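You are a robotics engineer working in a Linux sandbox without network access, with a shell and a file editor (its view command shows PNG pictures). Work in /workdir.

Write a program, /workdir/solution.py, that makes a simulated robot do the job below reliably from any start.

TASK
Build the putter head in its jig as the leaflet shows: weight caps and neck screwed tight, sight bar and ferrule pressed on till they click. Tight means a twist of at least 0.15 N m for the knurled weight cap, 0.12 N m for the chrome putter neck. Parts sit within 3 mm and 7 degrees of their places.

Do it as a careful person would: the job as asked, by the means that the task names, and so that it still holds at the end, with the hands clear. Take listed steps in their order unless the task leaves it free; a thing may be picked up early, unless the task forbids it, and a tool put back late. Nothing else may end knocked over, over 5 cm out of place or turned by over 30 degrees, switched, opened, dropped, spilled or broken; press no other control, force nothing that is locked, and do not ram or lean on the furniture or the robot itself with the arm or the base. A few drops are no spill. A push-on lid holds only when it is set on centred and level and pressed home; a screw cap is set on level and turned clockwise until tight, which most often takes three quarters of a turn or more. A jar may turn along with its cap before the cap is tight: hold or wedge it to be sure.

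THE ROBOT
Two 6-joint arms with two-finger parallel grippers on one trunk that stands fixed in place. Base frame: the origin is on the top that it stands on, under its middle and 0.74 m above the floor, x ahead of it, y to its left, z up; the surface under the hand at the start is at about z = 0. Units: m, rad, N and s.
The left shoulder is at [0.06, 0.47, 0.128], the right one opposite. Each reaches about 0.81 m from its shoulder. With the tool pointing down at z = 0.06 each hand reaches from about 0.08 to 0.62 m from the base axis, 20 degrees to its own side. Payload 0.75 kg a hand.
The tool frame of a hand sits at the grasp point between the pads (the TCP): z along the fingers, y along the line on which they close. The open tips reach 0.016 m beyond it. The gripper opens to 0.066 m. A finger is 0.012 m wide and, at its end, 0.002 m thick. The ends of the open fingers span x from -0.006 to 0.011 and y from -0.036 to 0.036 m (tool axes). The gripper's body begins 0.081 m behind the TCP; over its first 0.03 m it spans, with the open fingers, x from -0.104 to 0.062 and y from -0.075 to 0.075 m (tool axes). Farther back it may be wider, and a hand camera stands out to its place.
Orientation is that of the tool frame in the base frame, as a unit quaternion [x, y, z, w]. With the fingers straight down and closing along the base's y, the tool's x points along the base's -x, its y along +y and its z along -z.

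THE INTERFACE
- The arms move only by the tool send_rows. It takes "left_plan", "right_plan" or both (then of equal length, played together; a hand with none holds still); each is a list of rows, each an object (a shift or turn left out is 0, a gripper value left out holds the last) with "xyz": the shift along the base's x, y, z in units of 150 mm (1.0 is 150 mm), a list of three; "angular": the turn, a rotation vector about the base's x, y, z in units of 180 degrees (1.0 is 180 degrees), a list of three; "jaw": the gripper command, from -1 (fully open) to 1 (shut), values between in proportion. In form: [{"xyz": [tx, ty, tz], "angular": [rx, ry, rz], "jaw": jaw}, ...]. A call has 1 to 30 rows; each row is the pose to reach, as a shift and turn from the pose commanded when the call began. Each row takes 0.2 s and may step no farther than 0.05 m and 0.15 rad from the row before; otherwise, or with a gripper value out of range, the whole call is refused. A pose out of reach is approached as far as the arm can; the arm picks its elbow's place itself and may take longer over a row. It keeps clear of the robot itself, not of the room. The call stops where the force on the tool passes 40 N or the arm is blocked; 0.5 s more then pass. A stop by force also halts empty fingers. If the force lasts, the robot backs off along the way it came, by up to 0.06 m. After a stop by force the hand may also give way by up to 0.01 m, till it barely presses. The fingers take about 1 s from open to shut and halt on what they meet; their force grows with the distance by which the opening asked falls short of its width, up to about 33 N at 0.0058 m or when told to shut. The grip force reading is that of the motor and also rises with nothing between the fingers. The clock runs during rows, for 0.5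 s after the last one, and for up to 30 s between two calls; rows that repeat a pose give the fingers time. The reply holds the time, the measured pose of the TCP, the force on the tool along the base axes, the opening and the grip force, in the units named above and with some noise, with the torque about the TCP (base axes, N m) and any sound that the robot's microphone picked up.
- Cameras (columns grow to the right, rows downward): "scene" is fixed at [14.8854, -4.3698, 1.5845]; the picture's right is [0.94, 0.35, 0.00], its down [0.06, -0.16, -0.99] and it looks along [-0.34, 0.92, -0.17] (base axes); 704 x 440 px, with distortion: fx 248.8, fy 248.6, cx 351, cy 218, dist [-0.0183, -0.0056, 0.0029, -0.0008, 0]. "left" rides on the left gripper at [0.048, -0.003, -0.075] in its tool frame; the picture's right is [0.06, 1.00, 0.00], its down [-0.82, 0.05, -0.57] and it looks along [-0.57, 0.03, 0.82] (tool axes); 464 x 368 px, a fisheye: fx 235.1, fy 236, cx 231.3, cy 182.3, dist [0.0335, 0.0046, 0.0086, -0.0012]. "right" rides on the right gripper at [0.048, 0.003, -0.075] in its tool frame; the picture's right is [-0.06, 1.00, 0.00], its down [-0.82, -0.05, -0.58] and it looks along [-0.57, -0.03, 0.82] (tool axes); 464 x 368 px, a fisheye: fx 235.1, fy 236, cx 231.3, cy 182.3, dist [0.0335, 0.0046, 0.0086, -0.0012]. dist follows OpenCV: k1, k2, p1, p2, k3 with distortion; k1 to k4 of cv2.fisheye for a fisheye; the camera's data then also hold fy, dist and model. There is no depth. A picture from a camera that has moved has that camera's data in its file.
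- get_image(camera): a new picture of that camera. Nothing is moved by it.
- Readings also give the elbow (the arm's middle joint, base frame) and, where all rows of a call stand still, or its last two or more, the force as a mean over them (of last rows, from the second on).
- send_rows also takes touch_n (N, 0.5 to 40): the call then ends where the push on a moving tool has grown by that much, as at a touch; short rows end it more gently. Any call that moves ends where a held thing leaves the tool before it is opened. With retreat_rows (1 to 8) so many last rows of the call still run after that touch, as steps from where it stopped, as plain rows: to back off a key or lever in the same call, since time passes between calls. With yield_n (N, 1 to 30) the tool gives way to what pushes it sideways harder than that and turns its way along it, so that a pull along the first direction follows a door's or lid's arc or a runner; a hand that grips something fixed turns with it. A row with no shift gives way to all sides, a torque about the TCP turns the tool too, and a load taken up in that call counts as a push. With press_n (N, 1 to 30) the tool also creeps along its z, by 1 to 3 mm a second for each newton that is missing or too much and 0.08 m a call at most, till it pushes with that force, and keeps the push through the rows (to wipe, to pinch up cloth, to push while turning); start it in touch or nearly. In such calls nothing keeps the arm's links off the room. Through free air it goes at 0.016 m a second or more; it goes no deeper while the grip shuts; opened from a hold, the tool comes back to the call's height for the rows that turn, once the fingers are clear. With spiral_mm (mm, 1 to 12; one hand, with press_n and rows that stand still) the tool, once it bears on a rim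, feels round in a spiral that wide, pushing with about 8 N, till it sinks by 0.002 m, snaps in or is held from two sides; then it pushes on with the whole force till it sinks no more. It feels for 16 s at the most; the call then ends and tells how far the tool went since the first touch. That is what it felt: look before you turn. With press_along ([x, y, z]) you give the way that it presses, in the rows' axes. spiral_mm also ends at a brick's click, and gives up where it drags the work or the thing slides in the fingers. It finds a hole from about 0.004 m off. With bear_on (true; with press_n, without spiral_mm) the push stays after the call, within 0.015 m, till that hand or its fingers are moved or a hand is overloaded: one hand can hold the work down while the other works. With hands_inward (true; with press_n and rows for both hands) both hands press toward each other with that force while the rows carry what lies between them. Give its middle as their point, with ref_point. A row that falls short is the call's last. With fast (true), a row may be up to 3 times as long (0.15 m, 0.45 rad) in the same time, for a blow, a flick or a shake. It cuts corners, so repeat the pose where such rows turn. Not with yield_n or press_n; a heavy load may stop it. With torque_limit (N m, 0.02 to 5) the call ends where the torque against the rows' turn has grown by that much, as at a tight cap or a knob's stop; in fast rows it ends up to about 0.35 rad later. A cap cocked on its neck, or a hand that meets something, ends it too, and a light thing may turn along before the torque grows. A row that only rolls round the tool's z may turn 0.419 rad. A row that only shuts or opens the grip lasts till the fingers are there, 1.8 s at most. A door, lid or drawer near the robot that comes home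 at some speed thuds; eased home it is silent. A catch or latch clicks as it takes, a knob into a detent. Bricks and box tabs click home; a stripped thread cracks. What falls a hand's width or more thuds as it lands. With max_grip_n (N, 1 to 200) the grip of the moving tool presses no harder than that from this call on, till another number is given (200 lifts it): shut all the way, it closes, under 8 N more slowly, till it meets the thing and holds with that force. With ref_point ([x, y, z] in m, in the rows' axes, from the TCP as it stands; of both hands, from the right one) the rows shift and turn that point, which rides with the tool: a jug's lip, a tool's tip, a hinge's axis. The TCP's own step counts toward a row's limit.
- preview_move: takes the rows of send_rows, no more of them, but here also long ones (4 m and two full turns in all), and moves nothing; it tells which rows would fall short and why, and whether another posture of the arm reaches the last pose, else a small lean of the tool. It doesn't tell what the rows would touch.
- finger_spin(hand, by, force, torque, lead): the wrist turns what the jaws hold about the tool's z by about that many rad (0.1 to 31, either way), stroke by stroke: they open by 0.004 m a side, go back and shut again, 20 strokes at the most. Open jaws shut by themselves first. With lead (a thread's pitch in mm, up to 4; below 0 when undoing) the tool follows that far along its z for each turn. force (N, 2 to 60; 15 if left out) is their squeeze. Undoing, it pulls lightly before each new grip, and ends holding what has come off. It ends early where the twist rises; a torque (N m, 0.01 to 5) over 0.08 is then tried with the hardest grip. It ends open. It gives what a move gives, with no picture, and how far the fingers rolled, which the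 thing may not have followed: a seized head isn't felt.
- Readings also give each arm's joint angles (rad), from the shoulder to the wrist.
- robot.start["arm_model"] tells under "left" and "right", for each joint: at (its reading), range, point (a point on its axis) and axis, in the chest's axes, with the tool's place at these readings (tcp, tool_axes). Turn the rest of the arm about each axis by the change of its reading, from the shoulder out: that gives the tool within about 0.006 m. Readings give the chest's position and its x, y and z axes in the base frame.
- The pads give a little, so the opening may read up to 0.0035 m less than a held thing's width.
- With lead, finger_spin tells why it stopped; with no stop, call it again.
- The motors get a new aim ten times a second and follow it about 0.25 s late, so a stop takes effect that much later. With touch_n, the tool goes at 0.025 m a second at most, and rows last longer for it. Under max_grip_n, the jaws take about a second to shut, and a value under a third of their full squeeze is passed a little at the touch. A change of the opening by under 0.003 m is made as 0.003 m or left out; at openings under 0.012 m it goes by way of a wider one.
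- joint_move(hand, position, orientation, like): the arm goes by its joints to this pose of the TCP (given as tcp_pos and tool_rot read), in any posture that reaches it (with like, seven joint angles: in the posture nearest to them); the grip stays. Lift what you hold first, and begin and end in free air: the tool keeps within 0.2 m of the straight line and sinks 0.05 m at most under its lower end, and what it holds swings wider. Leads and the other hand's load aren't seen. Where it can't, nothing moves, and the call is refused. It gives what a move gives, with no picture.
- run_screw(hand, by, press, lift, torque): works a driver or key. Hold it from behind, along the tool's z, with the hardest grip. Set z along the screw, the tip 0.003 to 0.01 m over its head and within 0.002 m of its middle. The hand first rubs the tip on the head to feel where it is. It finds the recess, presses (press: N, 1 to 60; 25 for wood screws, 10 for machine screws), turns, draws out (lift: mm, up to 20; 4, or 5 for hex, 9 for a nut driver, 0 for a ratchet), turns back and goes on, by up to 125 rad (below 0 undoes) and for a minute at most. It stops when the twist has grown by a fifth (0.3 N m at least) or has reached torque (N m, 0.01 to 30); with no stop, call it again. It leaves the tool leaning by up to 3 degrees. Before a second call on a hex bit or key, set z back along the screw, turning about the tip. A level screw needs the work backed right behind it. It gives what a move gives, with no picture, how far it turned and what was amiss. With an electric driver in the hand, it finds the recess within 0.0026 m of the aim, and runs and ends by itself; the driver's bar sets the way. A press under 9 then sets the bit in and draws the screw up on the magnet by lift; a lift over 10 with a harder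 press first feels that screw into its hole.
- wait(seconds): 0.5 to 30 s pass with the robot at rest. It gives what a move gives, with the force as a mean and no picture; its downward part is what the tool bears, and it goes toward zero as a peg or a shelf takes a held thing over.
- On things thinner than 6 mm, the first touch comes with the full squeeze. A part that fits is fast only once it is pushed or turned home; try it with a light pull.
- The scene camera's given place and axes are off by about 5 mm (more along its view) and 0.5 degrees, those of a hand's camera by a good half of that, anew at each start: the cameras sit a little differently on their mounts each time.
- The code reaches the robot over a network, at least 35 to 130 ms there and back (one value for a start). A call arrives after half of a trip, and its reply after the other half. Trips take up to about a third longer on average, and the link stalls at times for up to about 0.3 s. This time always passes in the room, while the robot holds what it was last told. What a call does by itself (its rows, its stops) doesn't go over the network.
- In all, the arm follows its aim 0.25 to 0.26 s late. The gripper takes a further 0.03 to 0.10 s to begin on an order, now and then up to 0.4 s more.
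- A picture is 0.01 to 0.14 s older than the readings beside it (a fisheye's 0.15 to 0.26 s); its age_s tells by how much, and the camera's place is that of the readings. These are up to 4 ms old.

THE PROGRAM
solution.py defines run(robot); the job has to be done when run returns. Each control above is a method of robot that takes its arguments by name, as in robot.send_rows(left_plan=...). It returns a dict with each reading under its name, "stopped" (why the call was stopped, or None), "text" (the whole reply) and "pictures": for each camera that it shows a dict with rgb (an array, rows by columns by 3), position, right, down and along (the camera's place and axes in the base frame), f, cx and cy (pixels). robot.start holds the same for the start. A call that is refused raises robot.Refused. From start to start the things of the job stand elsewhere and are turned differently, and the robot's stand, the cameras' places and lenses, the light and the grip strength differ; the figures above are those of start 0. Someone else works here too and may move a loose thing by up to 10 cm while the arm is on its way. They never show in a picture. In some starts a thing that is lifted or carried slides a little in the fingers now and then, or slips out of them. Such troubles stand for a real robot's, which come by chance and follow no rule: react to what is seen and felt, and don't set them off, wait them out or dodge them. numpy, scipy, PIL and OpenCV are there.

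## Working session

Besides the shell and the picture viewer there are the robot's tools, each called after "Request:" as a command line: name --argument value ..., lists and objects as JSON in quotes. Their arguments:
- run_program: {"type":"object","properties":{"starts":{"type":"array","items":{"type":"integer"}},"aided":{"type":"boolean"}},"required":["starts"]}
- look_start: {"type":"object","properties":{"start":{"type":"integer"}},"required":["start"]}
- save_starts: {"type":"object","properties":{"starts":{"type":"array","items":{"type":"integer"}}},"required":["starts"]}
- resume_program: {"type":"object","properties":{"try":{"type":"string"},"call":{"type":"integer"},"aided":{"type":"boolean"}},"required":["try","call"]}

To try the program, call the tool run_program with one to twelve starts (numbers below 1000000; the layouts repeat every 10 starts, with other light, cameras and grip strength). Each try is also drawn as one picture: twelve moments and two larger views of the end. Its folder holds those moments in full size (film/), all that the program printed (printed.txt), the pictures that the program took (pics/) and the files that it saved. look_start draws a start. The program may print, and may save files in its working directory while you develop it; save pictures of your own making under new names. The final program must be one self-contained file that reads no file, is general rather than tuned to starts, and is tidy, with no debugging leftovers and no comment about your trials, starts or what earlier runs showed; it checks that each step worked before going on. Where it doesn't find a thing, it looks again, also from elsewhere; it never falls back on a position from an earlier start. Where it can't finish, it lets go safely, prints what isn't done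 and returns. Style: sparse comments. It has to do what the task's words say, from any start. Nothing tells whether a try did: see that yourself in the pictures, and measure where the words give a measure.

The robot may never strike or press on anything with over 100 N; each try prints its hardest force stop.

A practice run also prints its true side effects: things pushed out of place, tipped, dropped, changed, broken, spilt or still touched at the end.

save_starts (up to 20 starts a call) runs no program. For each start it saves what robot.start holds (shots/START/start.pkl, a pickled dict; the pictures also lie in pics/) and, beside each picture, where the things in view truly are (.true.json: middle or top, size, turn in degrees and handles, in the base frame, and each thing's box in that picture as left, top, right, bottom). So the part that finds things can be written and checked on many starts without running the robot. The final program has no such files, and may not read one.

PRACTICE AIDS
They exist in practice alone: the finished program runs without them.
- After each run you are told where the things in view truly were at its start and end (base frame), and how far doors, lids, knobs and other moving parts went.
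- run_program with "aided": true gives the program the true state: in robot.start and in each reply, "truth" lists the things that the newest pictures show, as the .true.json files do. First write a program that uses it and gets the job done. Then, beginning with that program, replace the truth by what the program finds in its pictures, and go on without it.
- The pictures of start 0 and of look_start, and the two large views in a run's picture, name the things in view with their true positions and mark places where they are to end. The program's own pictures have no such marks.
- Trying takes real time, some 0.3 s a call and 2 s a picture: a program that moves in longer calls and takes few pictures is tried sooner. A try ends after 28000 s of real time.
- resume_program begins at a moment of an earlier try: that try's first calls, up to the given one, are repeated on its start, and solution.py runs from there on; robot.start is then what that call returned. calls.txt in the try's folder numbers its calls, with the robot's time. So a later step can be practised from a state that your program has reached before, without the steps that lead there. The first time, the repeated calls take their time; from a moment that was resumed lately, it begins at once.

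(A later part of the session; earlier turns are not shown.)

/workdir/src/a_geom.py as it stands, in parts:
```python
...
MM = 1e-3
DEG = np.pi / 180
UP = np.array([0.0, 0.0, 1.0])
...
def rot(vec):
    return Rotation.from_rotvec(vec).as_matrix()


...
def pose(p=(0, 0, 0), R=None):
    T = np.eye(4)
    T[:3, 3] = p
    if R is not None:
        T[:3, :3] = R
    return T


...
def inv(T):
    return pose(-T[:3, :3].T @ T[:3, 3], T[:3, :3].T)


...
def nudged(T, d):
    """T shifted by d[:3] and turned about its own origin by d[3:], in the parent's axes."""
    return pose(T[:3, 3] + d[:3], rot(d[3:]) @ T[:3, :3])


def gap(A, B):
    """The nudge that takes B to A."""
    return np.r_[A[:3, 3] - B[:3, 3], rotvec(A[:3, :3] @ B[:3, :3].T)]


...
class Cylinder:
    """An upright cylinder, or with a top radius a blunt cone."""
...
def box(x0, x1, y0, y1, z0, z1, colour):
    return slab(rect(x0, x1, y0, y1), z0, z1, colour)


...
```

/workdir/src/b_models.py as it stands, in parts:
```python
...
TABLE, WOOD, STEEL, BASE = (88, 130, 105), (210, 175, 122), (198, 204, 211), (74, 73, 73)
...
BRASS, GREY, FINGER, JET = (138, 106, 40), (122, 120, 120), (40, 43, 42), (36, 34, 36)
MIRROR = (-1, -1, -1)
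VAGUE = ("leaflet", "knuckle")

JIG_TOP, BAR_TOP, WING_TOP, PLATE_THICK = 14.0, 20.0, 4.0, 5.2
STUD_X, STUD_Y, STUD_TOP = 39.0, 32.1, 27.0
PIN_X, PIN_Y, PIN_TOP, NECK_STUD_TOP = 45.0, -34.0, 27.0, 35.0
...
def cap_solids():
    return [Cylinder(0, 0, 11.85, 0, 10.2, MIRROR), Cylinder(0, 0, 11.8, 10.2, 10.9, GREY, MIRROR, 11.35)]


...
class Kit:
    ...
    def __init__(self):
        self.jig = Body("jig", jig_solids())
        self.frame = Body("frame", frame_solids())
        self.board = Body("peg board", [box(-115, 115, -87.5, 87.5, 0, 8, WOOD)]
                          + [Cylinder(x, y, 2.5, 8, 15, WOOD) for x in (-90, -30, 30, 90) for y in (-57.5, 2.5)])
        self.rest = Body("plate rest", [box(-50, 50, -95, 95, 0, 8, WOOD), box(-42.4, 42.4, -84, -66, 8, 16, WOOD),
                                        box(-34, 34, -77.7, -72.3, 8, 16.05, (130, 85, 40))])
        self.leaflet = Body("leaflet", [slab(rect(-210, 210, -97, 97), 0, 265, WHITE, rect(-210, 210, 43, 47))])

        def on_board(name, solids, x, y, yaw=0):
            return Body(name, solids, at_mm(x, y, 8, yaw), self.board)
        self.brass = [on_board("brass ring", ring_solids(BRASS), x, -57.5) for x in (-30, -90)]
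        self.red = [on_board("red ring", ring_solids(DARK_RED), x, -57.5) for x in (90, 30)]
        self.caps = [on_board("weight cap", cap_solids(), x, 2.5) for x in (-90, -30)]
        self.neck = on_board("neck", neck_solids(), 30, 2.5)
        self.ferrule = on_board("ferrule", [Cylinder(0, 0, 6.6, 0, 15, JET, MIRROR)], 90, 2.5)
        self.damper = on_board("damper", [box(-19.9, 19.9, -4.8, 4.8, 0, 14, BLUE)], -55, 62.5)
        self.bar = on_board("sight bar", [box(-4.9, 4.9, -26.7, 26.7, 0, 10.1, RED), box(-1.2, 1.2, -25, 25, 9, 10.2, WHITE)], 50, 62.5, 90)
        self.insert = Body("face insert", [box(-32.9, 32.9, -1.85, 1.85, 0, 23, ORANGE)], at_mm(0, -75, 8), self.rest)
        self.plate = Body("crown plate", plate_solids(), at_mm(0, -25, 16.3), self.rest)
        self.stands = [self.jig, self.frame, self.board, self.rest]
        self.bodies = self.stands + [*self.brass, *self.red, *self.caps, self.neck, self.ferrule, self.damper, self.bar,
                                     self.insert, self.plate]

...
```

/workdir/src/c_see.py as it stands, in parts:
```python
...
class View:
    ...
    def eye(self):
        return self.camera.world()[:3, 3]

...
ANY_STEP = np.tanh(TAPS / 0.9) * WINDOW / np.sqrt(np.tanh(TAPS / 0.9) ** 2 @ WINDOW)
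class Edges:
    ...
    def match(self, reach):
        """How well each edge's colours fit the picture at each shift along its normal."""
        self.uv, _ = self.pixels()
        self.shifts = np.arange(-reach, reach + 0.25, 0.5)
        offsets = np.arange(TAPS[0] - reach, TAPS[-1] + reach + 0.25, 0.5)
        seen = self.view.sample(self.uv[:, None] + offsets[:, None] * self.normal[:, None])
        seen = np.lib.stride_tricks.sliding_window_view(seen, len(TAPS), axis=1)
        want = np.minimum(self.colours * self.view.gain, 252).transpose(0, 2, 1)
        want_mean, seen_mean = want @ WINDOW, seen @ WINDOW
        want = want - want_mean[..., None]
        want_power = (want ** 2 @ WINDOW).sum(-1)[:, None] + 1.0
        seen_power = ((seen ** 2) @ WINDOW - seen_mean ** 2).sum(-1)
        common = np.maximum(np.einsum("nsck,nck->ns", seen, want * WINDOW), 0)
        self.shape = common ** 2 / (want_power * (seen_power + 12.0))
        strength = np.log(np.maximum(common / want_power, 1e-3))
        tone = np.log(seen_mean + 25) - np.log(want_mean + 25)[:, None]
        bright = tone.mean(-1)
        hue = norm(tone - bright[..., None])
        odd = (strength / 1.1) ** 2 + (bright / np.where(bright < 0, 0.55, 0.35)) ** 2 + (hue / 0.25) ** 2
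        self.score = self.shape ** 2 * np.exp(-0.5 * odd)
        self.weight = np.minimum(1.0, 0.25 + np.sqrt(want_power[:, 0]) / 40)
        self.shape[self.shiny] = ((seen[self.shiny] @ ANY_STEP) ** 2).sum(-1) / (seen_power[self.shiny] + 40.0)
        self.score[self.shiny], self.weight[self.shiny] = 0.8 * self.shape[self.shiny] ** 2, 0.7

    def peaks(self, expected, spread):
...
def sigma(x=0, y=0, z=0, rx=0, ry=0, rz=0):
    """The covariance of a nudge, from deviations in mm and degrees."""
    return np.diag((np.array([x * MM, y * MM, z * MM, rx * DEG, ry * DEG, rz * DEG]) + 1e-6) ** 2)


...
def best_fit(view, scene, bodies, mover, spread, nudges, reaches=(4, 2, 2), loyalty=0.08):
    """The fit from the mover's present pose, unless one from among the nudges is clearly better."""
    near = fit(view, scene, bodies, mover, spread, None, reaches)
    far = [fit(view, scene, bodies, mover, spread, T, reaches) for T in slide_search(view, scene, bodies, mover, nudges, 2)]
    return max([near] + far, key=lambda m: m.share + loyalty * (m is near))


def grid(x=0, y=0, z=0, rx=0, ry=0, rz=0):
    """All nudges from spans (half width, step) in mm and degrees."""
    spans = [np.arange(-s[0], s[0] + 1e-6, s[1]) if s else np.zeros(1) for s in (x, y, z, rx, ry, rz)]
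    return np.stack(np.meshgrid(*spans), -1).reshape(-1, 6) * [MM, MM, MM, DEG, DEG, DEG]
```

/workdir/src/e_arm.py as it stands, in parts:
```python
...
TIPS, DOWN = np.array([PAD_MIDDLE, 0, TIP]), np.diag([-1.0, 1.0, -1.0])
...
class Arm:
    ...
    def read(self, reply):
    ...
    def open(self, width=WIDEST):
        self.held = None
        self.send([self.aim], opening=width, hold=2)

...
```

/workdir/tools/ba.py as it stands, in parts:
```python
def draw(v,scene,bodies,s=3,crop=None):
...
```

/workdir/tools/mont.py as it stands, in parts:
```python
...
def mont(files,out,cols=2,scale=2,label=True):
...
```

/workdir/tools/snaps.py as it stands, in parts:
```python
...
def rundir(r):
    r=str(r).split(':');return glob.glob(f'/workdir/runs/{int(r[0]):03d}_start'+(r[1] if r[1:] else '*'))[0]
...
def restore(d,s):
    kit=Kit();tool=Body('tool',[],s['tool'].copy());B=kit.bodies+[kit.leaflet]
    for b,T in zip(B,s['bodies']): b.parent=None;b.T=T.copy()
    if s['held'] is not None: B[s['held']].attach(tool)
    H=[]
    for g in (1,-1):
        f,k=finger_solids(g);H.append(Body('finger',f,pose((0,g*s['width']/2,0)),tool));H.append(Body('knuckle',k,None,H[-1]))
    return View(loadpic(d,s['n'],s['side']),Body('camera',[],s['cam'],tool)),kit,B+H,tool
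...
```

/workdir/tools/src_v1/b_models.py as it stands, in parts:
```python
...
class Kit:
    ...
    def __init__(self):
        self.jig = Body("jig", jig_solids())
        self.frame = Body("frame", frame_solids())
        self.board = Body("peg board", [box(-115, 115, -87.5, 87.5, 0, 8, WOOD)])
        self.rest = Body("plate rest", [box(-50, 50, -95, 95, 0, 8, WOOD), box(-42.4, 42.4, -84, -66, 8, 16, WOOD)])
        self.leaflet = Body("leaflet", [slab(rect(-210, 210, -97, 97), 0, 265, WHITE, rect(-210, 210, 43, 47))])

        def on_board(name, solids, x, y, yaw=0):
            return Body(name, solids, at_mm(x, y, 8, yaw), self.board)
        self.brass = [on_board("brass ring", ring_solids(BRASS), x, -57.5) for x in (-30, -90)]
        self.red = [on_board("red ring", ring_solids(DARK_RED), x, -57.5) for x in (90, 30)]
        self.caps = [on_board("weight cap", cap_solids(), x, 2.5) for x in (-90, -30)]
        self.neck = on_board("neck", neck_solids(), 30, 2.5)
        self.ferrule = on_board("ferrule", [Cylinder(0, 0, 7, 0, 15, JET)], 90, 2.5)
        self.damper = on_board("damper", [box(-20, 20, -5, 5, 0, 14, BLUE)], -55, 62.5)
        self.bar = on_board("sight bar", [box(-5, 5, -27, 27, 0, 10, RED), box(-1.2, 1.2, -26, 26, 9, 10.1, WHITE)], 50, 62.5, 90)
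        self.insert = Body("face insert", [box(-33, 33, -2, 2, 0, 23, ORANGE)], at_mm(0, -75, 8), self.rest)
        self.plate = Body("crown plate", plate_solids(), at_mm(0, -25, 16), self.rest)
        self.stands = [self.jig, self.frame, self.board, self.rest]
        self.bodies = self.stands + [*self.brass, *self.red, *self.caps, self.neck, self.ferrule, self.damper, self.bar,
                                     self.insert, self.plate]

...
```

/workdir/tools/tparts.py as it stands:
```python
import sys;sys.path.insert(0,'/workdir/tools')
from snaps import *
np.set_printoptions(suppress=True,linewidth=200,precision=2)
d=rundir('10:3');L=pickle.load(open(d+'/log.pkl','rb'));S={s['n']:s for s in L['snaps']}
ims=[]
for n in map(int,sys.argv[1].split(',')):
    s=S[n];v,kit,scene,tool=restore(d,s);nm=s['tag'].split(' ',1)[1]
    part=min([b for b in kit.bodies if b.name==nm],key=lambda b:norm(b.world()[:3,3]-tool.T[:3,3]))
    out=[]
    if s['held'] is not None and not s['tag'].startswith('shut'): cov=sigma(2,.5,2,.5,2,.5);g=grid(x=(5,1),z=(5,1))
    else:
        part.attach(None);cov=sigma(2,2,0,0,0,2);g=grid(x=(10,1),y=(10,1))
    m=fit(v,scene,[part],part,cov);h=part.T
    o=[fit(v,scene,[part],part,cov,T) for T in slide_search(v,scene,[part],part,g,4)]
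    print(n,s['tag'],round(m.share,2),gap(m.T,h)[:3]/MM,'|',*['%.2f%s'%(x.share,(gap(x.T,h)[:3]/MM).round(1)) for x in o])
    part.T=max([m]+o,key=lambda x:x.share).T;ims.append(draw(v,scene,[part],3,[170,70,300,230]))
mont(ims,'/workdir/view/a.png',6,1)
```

View /workdir/view/a.png

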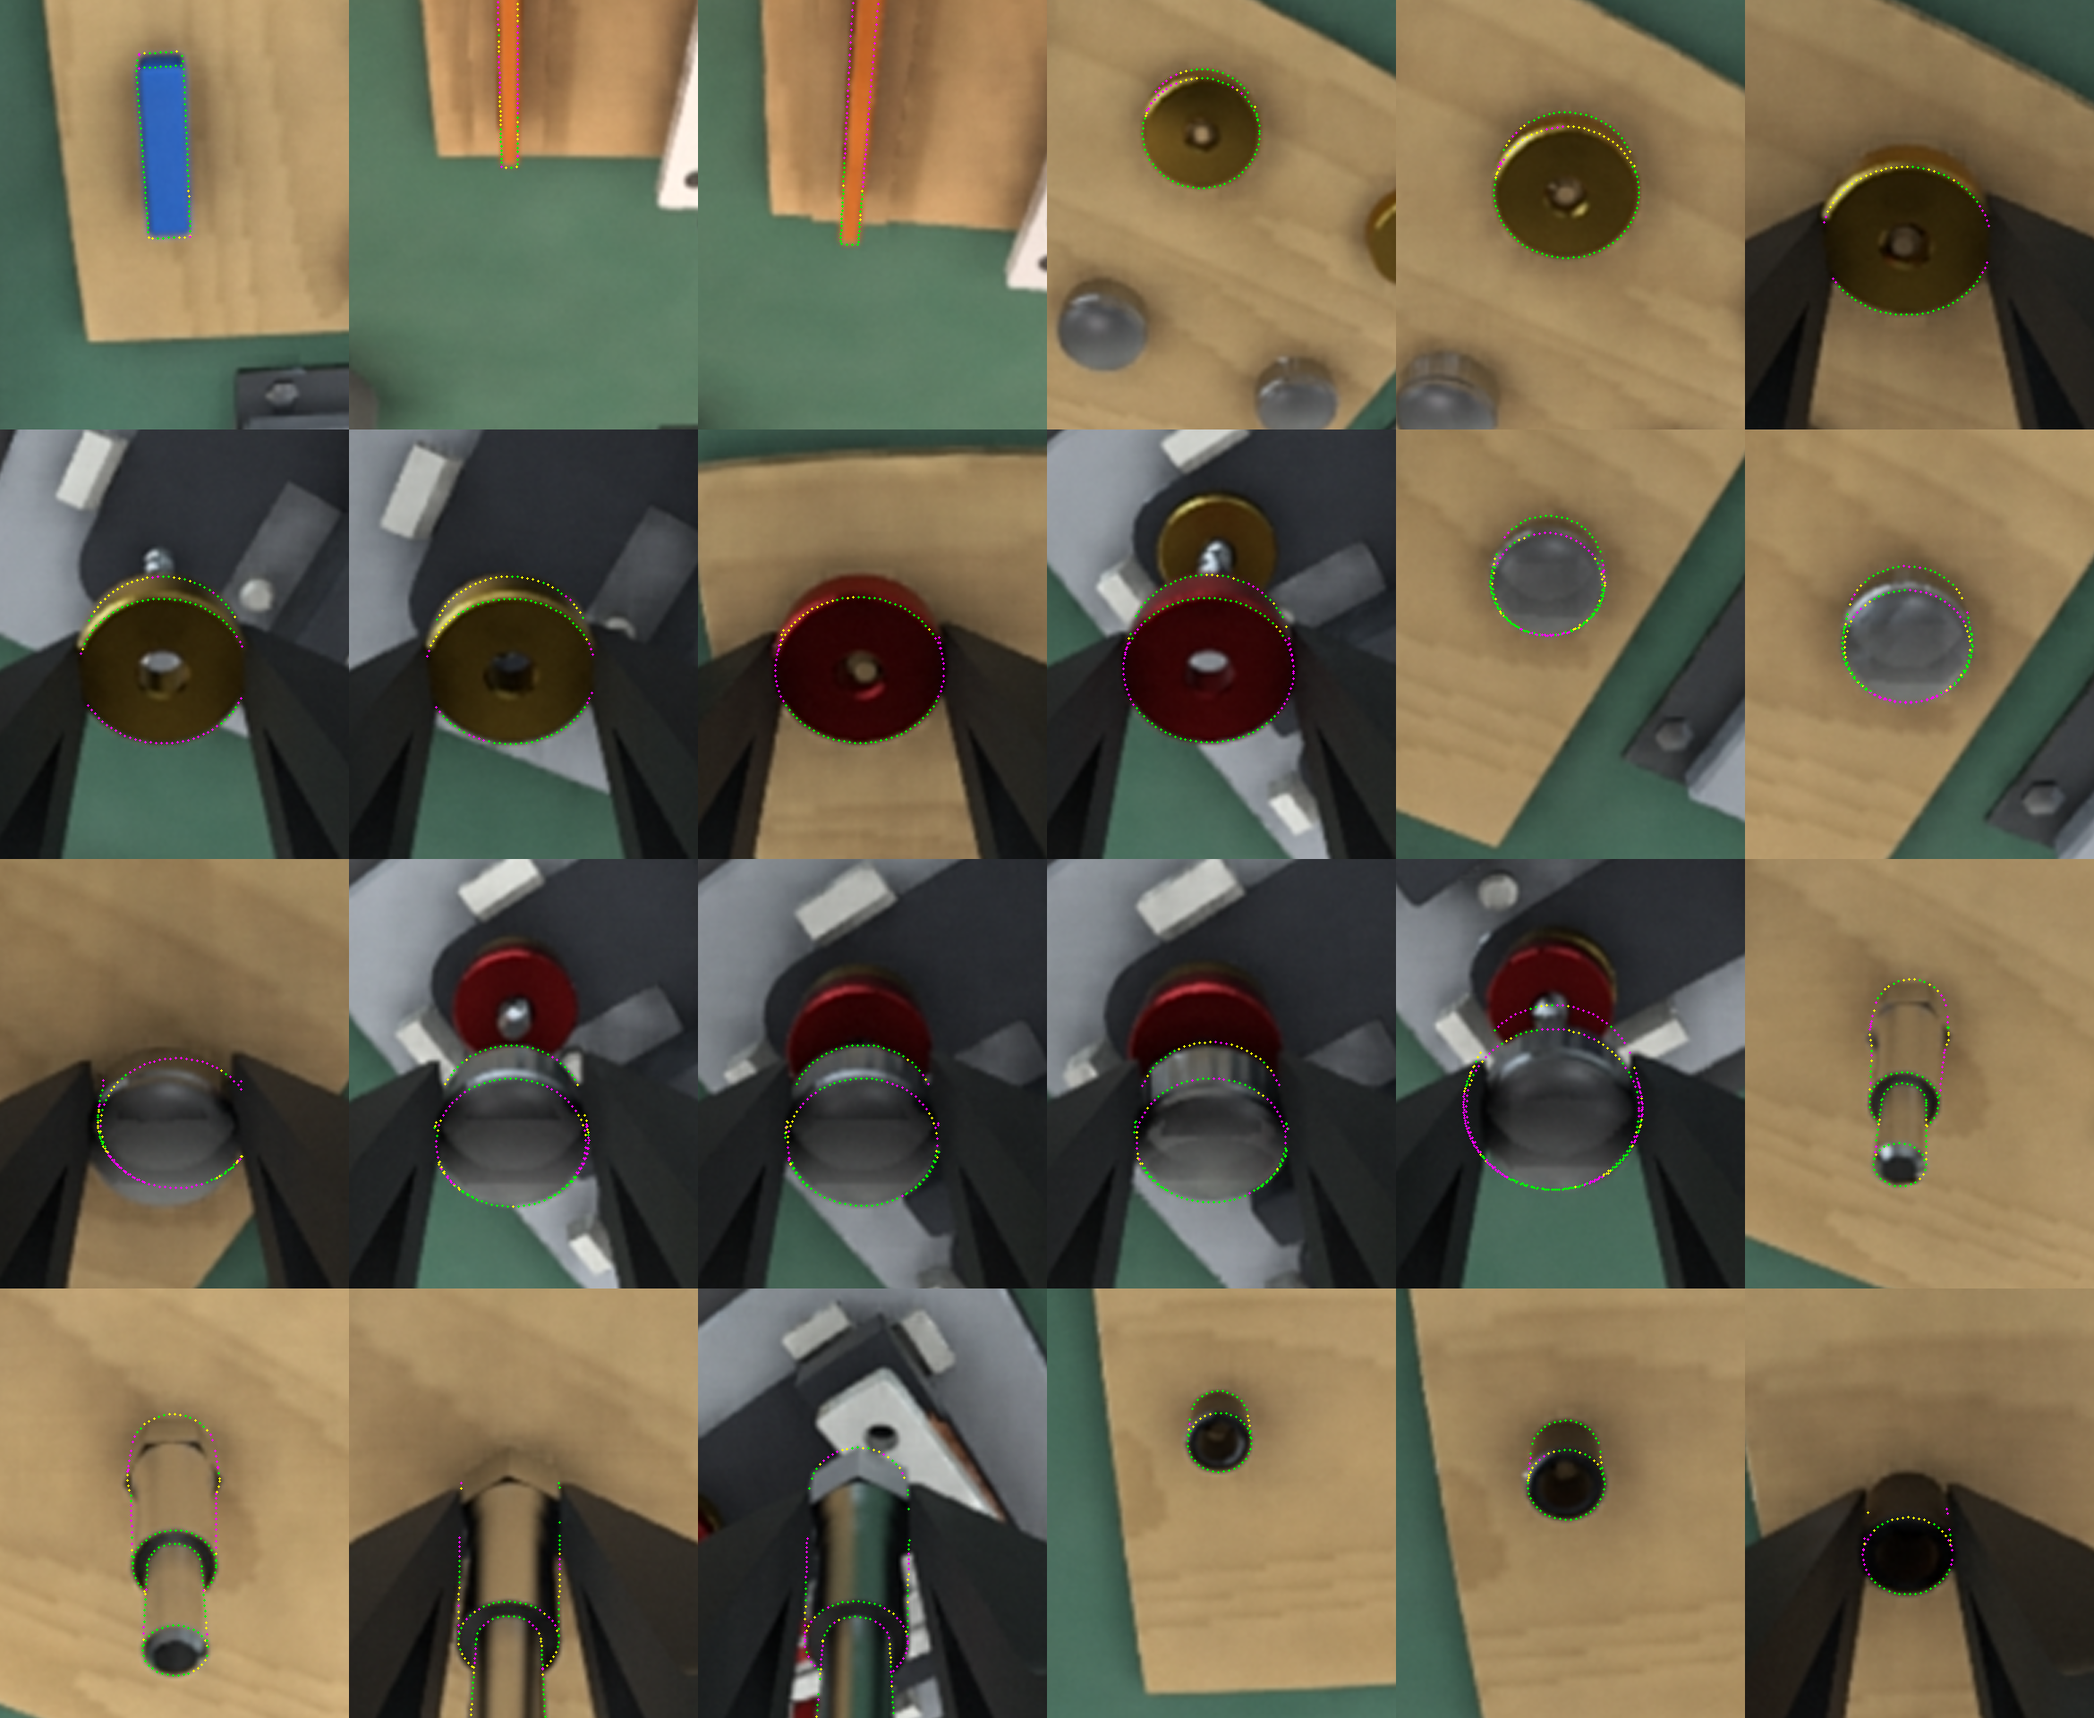

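```bash
cd /workdir && grep -E "PROBE (weight|neck|brass)|REPORT held (weight|neck)" runs/010_start3/notes.txt | cut -c1-130; python3 - <<'EOF'
p='/workdir/src/b_models.py';s=open(p).read()
s=s.replace('''    return [Cylinder(0, 0, 11.85, 0, 10.2, MIRROR), Cylinder(0, 0, 11.8, 10.2, 10.9, GREY, MIRROR, 11.35)]
''','''    return [Cylinder(0, 0, 11.9, 0, 10.8, GREY, MIRROR, 11.5)]
''')
s=s.replace('''16, WOOD),
                                        box(-34, 34, -77.7, -72.3, 8, 16.05, (130, 85, 40))])''','''16, WOOD)])''')
s=s.replace('''VAGUE = ("leaflet", "knuckle")
''','''VAGUE = ("leaflet", "knuckle")
ROUND = ("brass ring", "red ring", "weight cap", "neck", "ferrule")
GLOSSY = (*ROUND, "face insert")
''')
open(p,'w').write(s)
p='/workdir/src/c_see.py';s=open(p).read()
s=s.replace('''        self.shape[self.shiny] = ((seen[self.shiny] @ ANY_STEP) ** 2).sum(-1) / (seen_power[self.shiny] + 40.0)
        self.score[self.shiny], self.weight[self.shiny] = 0.8 * self.shape[self.shiny] ** 2, 0.7
''','''        wild = self.shiny | np.array([b.name in GLOSSY for b in self.bodies])[self.which]
        self.shape[wild] = ((seen[wild] @ ANY_STEP) ** 2).sum(-1) / (seen_power[wild] + 40.0)
        self.score[wild], self.weight[wild] = 0.8 * self.shape[wild] ** 2, 0.7
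''')
open(p,'w').write(s)
EOF
python3 tools/tparts.py 153,155,159,163,167,284,298,454,500,502,509,513,517,531,538,540,546,550,820,825,829,856,861 2>&1 | cut -c1-200
```

```text
#301 PROBE brass ring [0.18 0.28 0.  ] -> [ 0.21  0.04 -4.08] [-2.1 -1.5  1.9]
#332 PROBE brass ring [-0.13 -0.36  0.  ] -> [ 0.41  0.07 -5.88] [-1.9 -2.8  0.5]
#344 PROBE brass ring [0.97 0.43 0.  ] -> [ 0.39  0.07 -3.93] [-0.1 -0.8  2. ]
#353 PROBE brass ring [-1.2  -0.28  0.  ] -> [-2.16  0.51 -0.08] [-3.4 -5.8  5.3]
#357 PROBE brass ring [0.05 0.87 0.  ] -> [-0.57  1.08 -0.59] [-1.  -1.   6.2]
#366 PROBE brass ring [-0.34 -1.17  0.  ] -> [ 0.55 -1.   -2.51] [ 0.  -1.   2.2]
#384 PROBE brass ring [ 1.48 -0.92  0.  ] -> [ 1.79 -0.5  -4.86] [-2.7 -3.6  0.6]
#390 PROBE brass ring [-2.07  0.19  0.  ] -> [-2.31 -0.34 -0.17] [-4.5 -6.   6.1]
#401 PROBE brass ring [0.3  2.31 0.  ] -> [-0.99  2.65 -0.18] [-4.4 -5.6  8.2]
#406 PROBE brass ring [-0.08 -1.69  0.  ] -> [ 0.22 -1.56 -1.3 ] [-3.3 -4.3  5.4]
#413 PROBE brass ring [ 3.2  -0.32  0.  ] -> [ 1.28  0.28 -2.51] [-2.9 -2.5  1. ]
#422 PROBE brass ring [-0.2  -2.69  0.  ] -> [ 0.18 -3.06 -0.98] [-3.7 -5.1  3.3]
#432 PROBE brass ring [-0.26  0.03  0.  ] -> [ 0.54 -0.39 -5.01] [-3.8 -3.9  1. ]
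#529 PROBE weight cap [0.03 0.49 0.  ] -> [-0.53  0.02 -1.55] [-3.2 -4.2  6. ]
#531 REPORT held weight cap [0.14 -2.65 4.21 | -0.45 -0.09 0.18] [ 1.7  2.  11.4]
#562 PROBE weight cap [-0.27 -0.23  0.  ] -> [-1.11  0.44  3.27] [-2.4 -3.9 16.2]
#566 PROBE weight cap [ 0.71 -0.1   0.  ] -> [ 0.32 -0.2   3.13] [-2.8 -4.1 15.3]
#575 PROBE weight cap [-0.75  0.19  0.  ] -> [-1.62  0.8   3.18] [-3.1 -4.8 15.2]
#589 PROBE weight cap [0.03 0.69 0.  ] -> [-0.92  1.02  2.59] [-6.  -5.4 15.3]
#597 PROBE weight cap [ 0.06 -1.13  0.  ] -> [-0.52 -0.12  2.63] [-0.2 -1.9 13.5]
#605 PROBE weight cap [ 2.4  -0.05  0.  ] -> [ 1.85 -0.31  1.03] [-5.  -6.6 11.1]
#620 PROBE weight cap [-2.14 -0.36  0.  ] -> [-3.04  0.07  2.62] [-3.3 -4.9 10.5]
#629 PROBE weight cap [-0.07  2.05  0.  ] -> [-0.6   2.66  2.85] [-5.1 -3.7 11.4]
#641 PROBE weight cap [ 0.31 -1.67  0.  ] -> [ 0.36 -1.06  1.68] [-3.6 -7.  10. ]
#650 PROBE weight cap [ 2.72 -0.1   0.  ] -> [1.64 0.24 3.17] [-1.7 -0.5  9.8]
#660 PROBE weight cap [-0.32 -2.9   0.  ] -> [-1.16 -2.17  2.93] [-1.2 -3.6  8.1]
#677 PROBE weight cap [0.14 0.27 0.  ] -> [-0.6   0.28  1.87] [-0.9 -2.7  9.8]
#679 REPORT held weight cap [0.04 -0.79 8.47 | -0.24 0.13 0.11] [ 1.3  1.7 15.8]
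#843 PROBE neck [ 0.12 -0.38  0.01] -> [-2.95  1.31  2.75] [-2.  -2.5 14.2]
#845 REPORT held neck [-0.76 -5.77 8.89 | -1.27 -0.55 -0.07] [ 0.   1.8 19.7]
153 pick face insert 0.74 [ 0.19  0.12 -0.  ] | 0.74[ 0.2  0.1 -0. ] 0.74[ 0.2  0.1 -0. ] 0.73[ 0.2  0.1 -0. ] 0.74[ 0.2  0.1 -0. ]
155 pick face insert 0.8 [ 0.36  0.11 -0.  ] | 0.80[ 0.4  0.1 -0. ] 0.80[ 0.4  0.1 -0. ] 0.80[ 0.4  0.1 -0. ] 0.80[ 0.4  0.1 -0. ]
159 shut face insert 0.7 [-0.22  0.15 -0.  ] | 0.70[-0.2  0.1 -0. ] 0.70[-0.2  0.1 -0. ] 0.69[-0.2  0.1 -0. ] 0.69[-0.2  0.1 -0. ]
163 over face insert 0.73 [ 0.66 -0.05  0.11] | 0.72[ 0.5 -0.   0.2] 0.73[ 0.5 -0.1  0.1] 0.70[ 0.2 -0.  -1.3] 0.73[ 0.5 -0.1  0.2]
167 over face insert 0.75 [ 0.09 -0.   -1.45] | 0.75[ 0.1 -0.  -1.5] 0.76[ 0.1  0.  -1.5] 0.76[ 0.1  0.  -1.5] 0.75[ 0.2 -0.  -1.9]
284 pick brass ring 0.69 [ 0.22  0.1  -0.  ] | 0.69[ 0.2  0.1 -0. ] 0.69[ 0.2  0.1 -0. ] 0.69[ 0.2  0.1 -0. ] 0.69[ 0.2  0.1 -0. ]
298 over brass ring 0.66 [ 0.01  0.14 -0.19] | 0.65[-0.2  0.2  0. ] 0.70[-1.2  0.1  1.3] 0.66[-0.   0.1 -0.2] 0.70[-1.2  0.2  1.4]
454 over red ring 0.73 [ 0.58  0.03 -1.09] | 0.73[ 0.6  0.  -1.1] 0.73[ 0.6  0.  -1.1] 0.73[ 0.6  0.  -1.1] 0.73[ 0.6  0.  -1.1]
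500 pick weight cap 0.44 [-1.   -0.19 -0.  ] | 0.65[2.  1.3 0. ] 0.44[-1.  -0.2 -0. ] 0.46[-1.  -0.2 -0. ] 0.65[2.  1.3 0. ]
502 pick weight cap 0.5 [1.32 0.68 0.  ] | 0.50[1.3 0.7 0. ] 0.68[2.7 1.9 0. ] 0.42[-1.   0.4 -0. ] 0.32[ 0.5 -1.3 -0. ]
509 shut weight cap 0.33 [-0.09 -0.91  0.  ] | 0.42[1.9 0.9 0. ] 0.37[ 0.9 -2.3 -0. ] 0.38[-0.7  1.7  0. ] 0.39[-1.   1.8  0. ]
513 over weight cap 0.38 [ 0.7  -0.03 -0.72] | 0.58[-4.1 -0.2 -0.6] 0.43[-1.3  0.1 -1.5] 0.58[-4.1 -0.2 -0.6] 0.58[-4.1 -0.2 -0.6]
517 over weight cap 0.35 [ 0.88 -0.01 -1.  ] | 0.65[-3.8 -0.2 -1. ] 0.65[-3.8 -0.2 -1. ] 0.65[-3.8 -0.2 -1. ] 0.65[-3.8 -0.2 -1. ]
531 held weight cap 0.36 [ 0.75 -0.03  0.21] | 0.58[-3.7 -0.  -0.3] 0.57[-3.7 -0.  -0.3] 0.57[-3.7 -0.  -0.3] 0.58[-3.7 -0.  -0.3]
538 pick weight cap 0.7 [ 0.26 -0.16  0.  ] | 0.70[ 0.3 -0.2  0. ] 0.41[-0.9 -0.2 -0. ] 0.70[ 0.3 -0.2  0. ] 0.68[ 0.2 -0.3  0. ]
540 pick weight cap 0.73 [ 0.21 -0.04 -0.  ] | 0.73[ 0.2 -0.  -0. ] 0.33[-2.6 -0.3 -0. ] 0.46[-3.2 -2.1 -0. ] 0.32[2.8 0.5 0. ]
546 shut weight cap 0.66 [-0.71  0.22 -0.  ] | 0.31[-4.7  0.6 -0. ] 0.66[-0.7  0.2 -0. ] 0.33[2.2 3.3 0. ] 0.68[-0.7  0.3 -0. ]
550 over weight cap 0.4 [ 1.49 -0.04 -2.2 ] | 0.43[-2.4  0.4  2.4] 0.42[-1.7  0.2  1.7] 0.36[-1.2  0.   1.1] 0.40[ 1.5 -0.1 -2.3]
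820 pick neck 0.67 [-0.26 -0.27 -0.  ] | 0.67[-0.3 -0.3 -0. ] 0.40[1.8 0.9 0. ] 0.24[-2.4 -0.4 -0. ] 0.67[-0.2 -0.3 -0. ]
825 shut neck 0.56 [-0.23  0.17  0.  ] | 0.56[-0.2  0.2  0. ] 0.46[1.6 1.3 0. ] 0.41[-2.7 -1.2 -0. ] 0.56[-0.2  0.2  0. ]
829 over neck 0.6 [-0.47  0.3  -2.34] | 0.60[-0.4  0.3 -2.4] 0.60[-0.5  0.3 -2.3] 0.44[-0.9  0.3 -0.8] 0.46[-1.   0.2 -0.8]
856 pick ferrule 0.74 [0.27 0.3  0.  ] | 0.74[0.3 0.3 0. ] 0.74[0.3 0.3 0. ] 0.74[0.3 0.3 0. ] 0.74[0.3 0.3 0. ]
861 shut ferrule 0.51 [0.4  0.08 0.  ] | 0.51[0.4 0.1 0. ] 0.52[0.4 0.1 0. ] 0.52[0.4 0.1 0. ] 0.52[0.4 0.1 0. ]
```

```bash
cd /workdir && cat > /tmp/t6.py <<'EOF'
import sys;sys.path.insert(0,'/workdir/tools')
from snaps import *
np.set_printoptions(suppress=True,linewidth=200,precision=1)
d=rundir('10:3');L=pickle.load(open(d+'/log.pkl','rb'));S={s['n']:s for s in L['snaps']}
ims=[]
for n in (513,517,546,550,552,554,679):
    s=S[n];v,kit,scene,tool=restore(d,s);part=kit.bodies[s['held']]
    h=part.T=inv(pose((0,0,19.15*MM),DOWN@rot(UP*0)))@np.eye(4);h=part.T=pose((0,0,19.15*MM),DOWN)
    o=[]
    for ry in range(-30,31,10):
        part.T=nudged(h,np.r_[0,0,0,0,ry*DEG,0])
        o.append(best_fit(v,scene,[part],part,sigma(2,.3,2,.3,5,.1),grid(x=(7,1),z=(4,1))))
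    print(n,s['width'],*['%.2f%s'%(x.share,(gap(x.T,h)[[0,2,4]]/[MM,MM,DEG])) for x in o])
    part.T=max(o,key=lambda x:x.share).T;ims.append(draw(v,scene,[part],3,[170,100,300,230]))
mont(ims,'/workdir/view/a.png',4,1)
EOF
python3 /tmp/t6.py; grep -E "^#5(3[5-9]|4|5[0-4])" runs/010_start3/notes.txt | cut -c1-150
```

```text
513 0.0218 0.58[ -3.2  -4.2 -26.8] 0.60[ -3.3  -3.3 -25.1] 0.68[-4.1 -0.5 -9.4] 0.57[-3.8 -0.1 -0.9] 0.44[ 0.7 -0.5 13.3] 0.39[-0.6 -0.3 23.9] 0.39[ 0.4 -1.2 27.8]
517 0.0218 0.71[ -3.   -4.4 -26.7] 0.71[ -3.   -4.1 -25.8] 0.71[-4.  -0.4 -8.9] 0.65[-3.7 -0.1 -0.7] 0.57[-2.5 -1.2  7.8] 0.43[-1.6 -1.1 15.4] 0.42[-0.1 -0.8 29.2]
546 0.022 0.26[ -0.    0.1 -30.1] 0.39[ -0.1  -0.1 -19.5] 0.71[ 0.1 -1.6 -8.9] 0.73[ 0.7 -2.  -6.9] 0.58[ 0.8 -1.4  5.1] 0.44[-1.3  0.4 20.7] 0.36[ 0.4  1.  33.8]
550 0.022 0.42[ -1.4  -1.4 -28.2] 0.41[ -0.2  -1.  -21.4] 0.58[-0.5 -1.  -9.6] 0.53[-0.1 -0.6 -0.5] 0.51[ 0.4 -0.8  4.9] 0.36[ 1.6 -0.  19.3] 0.36[ 0.4  1.5 34.3]
552 0.022 0.68[  0.   -5.  -28.3] 0.71[ -0.6  -1.1 -10.5] 0.71[-0.4 -1.1 -9.5] 0.66[-0.1 -0.7 -0.8] 0.55[ 0.9 -1.6  7.3] 0.49[-1.6  0.9 20.1] 0.40[-0.4 -0.7 23.9]
554 0.022 0.68[ -0.1  -4.8 -28.2] 0.70[ -0.5  -1.2 -10.9] 0.72[-0.4 -1.2 -9.4] 0.66[-0.1 -0.7 -0.7] 0.57[ 1.  -1.7  8.3] 0.49[-1.7  0.9 20.1] 0.40[-0.3 -1.  24.7]
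679 0.0218 0.60[ -0.8  -3.  -28.1] 0.61[ -0.3  -2.8 -24.6] 0.52[  1.9  -3.5 -15. ] 0.52[-0.4  0.5  1.7] 0.65[ 1.4 -1.4 12.9] 0.65[ 1.5 -1.6 13.2] 0.39[-0.5 -0.2 27.5]
#535 plan weight cap right lean 0 cost 0.89 True (312.0 -334.7 27.1 y30.2 t0.0) (313.0 -94.0 54.4 y59.8 t0.2)
#535 route right 0 2.50 9.66
#538 orient right peg board 0.67 [0.40 -0.86 1.51 | -0.02 -0.19 -0.23]
#538 refine weight cap [0.44, 0.47, 0.43] 79.02 [-0.01 -0.38 -0.00 | 0.00 -0.00 -0.00]
#540 orient right peg board 0.58 [-0.58 -0.40 -0.52 | 0.01 0.03 0.02]
#540 refine weight cap [0.32, 0.32, 0.39] 90.82 [-0.08 0.06 -0.00 | -0.00 0.00 0.00]
#544  steer 2 [0.52 0.05 0.  ] -0.44 [-0.01 -0.03  0.05]
#545 shut 22.00 26.70 [0.70 -0.32 -0.44 | -0.09 -0.26 -0.03] [ 0.6 -0.6  0.2]
#546 orient right peg board 0.51 [-0.70 0.99 -0.93 | -0.18 -0.55 -0.11]
#546 refine weight cap [0.18] 104.21 [-0.37 -0.12 -0.10 | -0.13 0.53 0.00]
#546  in hand vs plan [0.14 -0.50 -1.47 | -0.76 1.10 -0.14]
#548 lifted 22.00 [ 0.2 -0.4 -4.5]
#548 route right 0 2.10 6.21
#550 orient right jig 0.57 [-0.39 0.29 -0.64 | 0.36 -0.34 0.29]
#550 refine weight cap [0.23, 0.39, 0.37] 115.17 [4.13 0.31 -4.87 | 0.07 -8.10 -0.01]
#552 orient right jig 0.51 [-0.20 -0.56 -0.72 | 0.07 0.12 0.03]
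#552 refine weight cap [0.57] 120.26 [-0.10 0.50 0.02 | 0.29 -1.23 0.05]
#554 orient right jig 0.50 [0.06 -0.07 -0.21 | 0.06 -0.04 0.07]
#554 refine weight cap [0.57] 119.80 [-0.24 0.08 0.14 | 0.04 -0.74 0.01]
```

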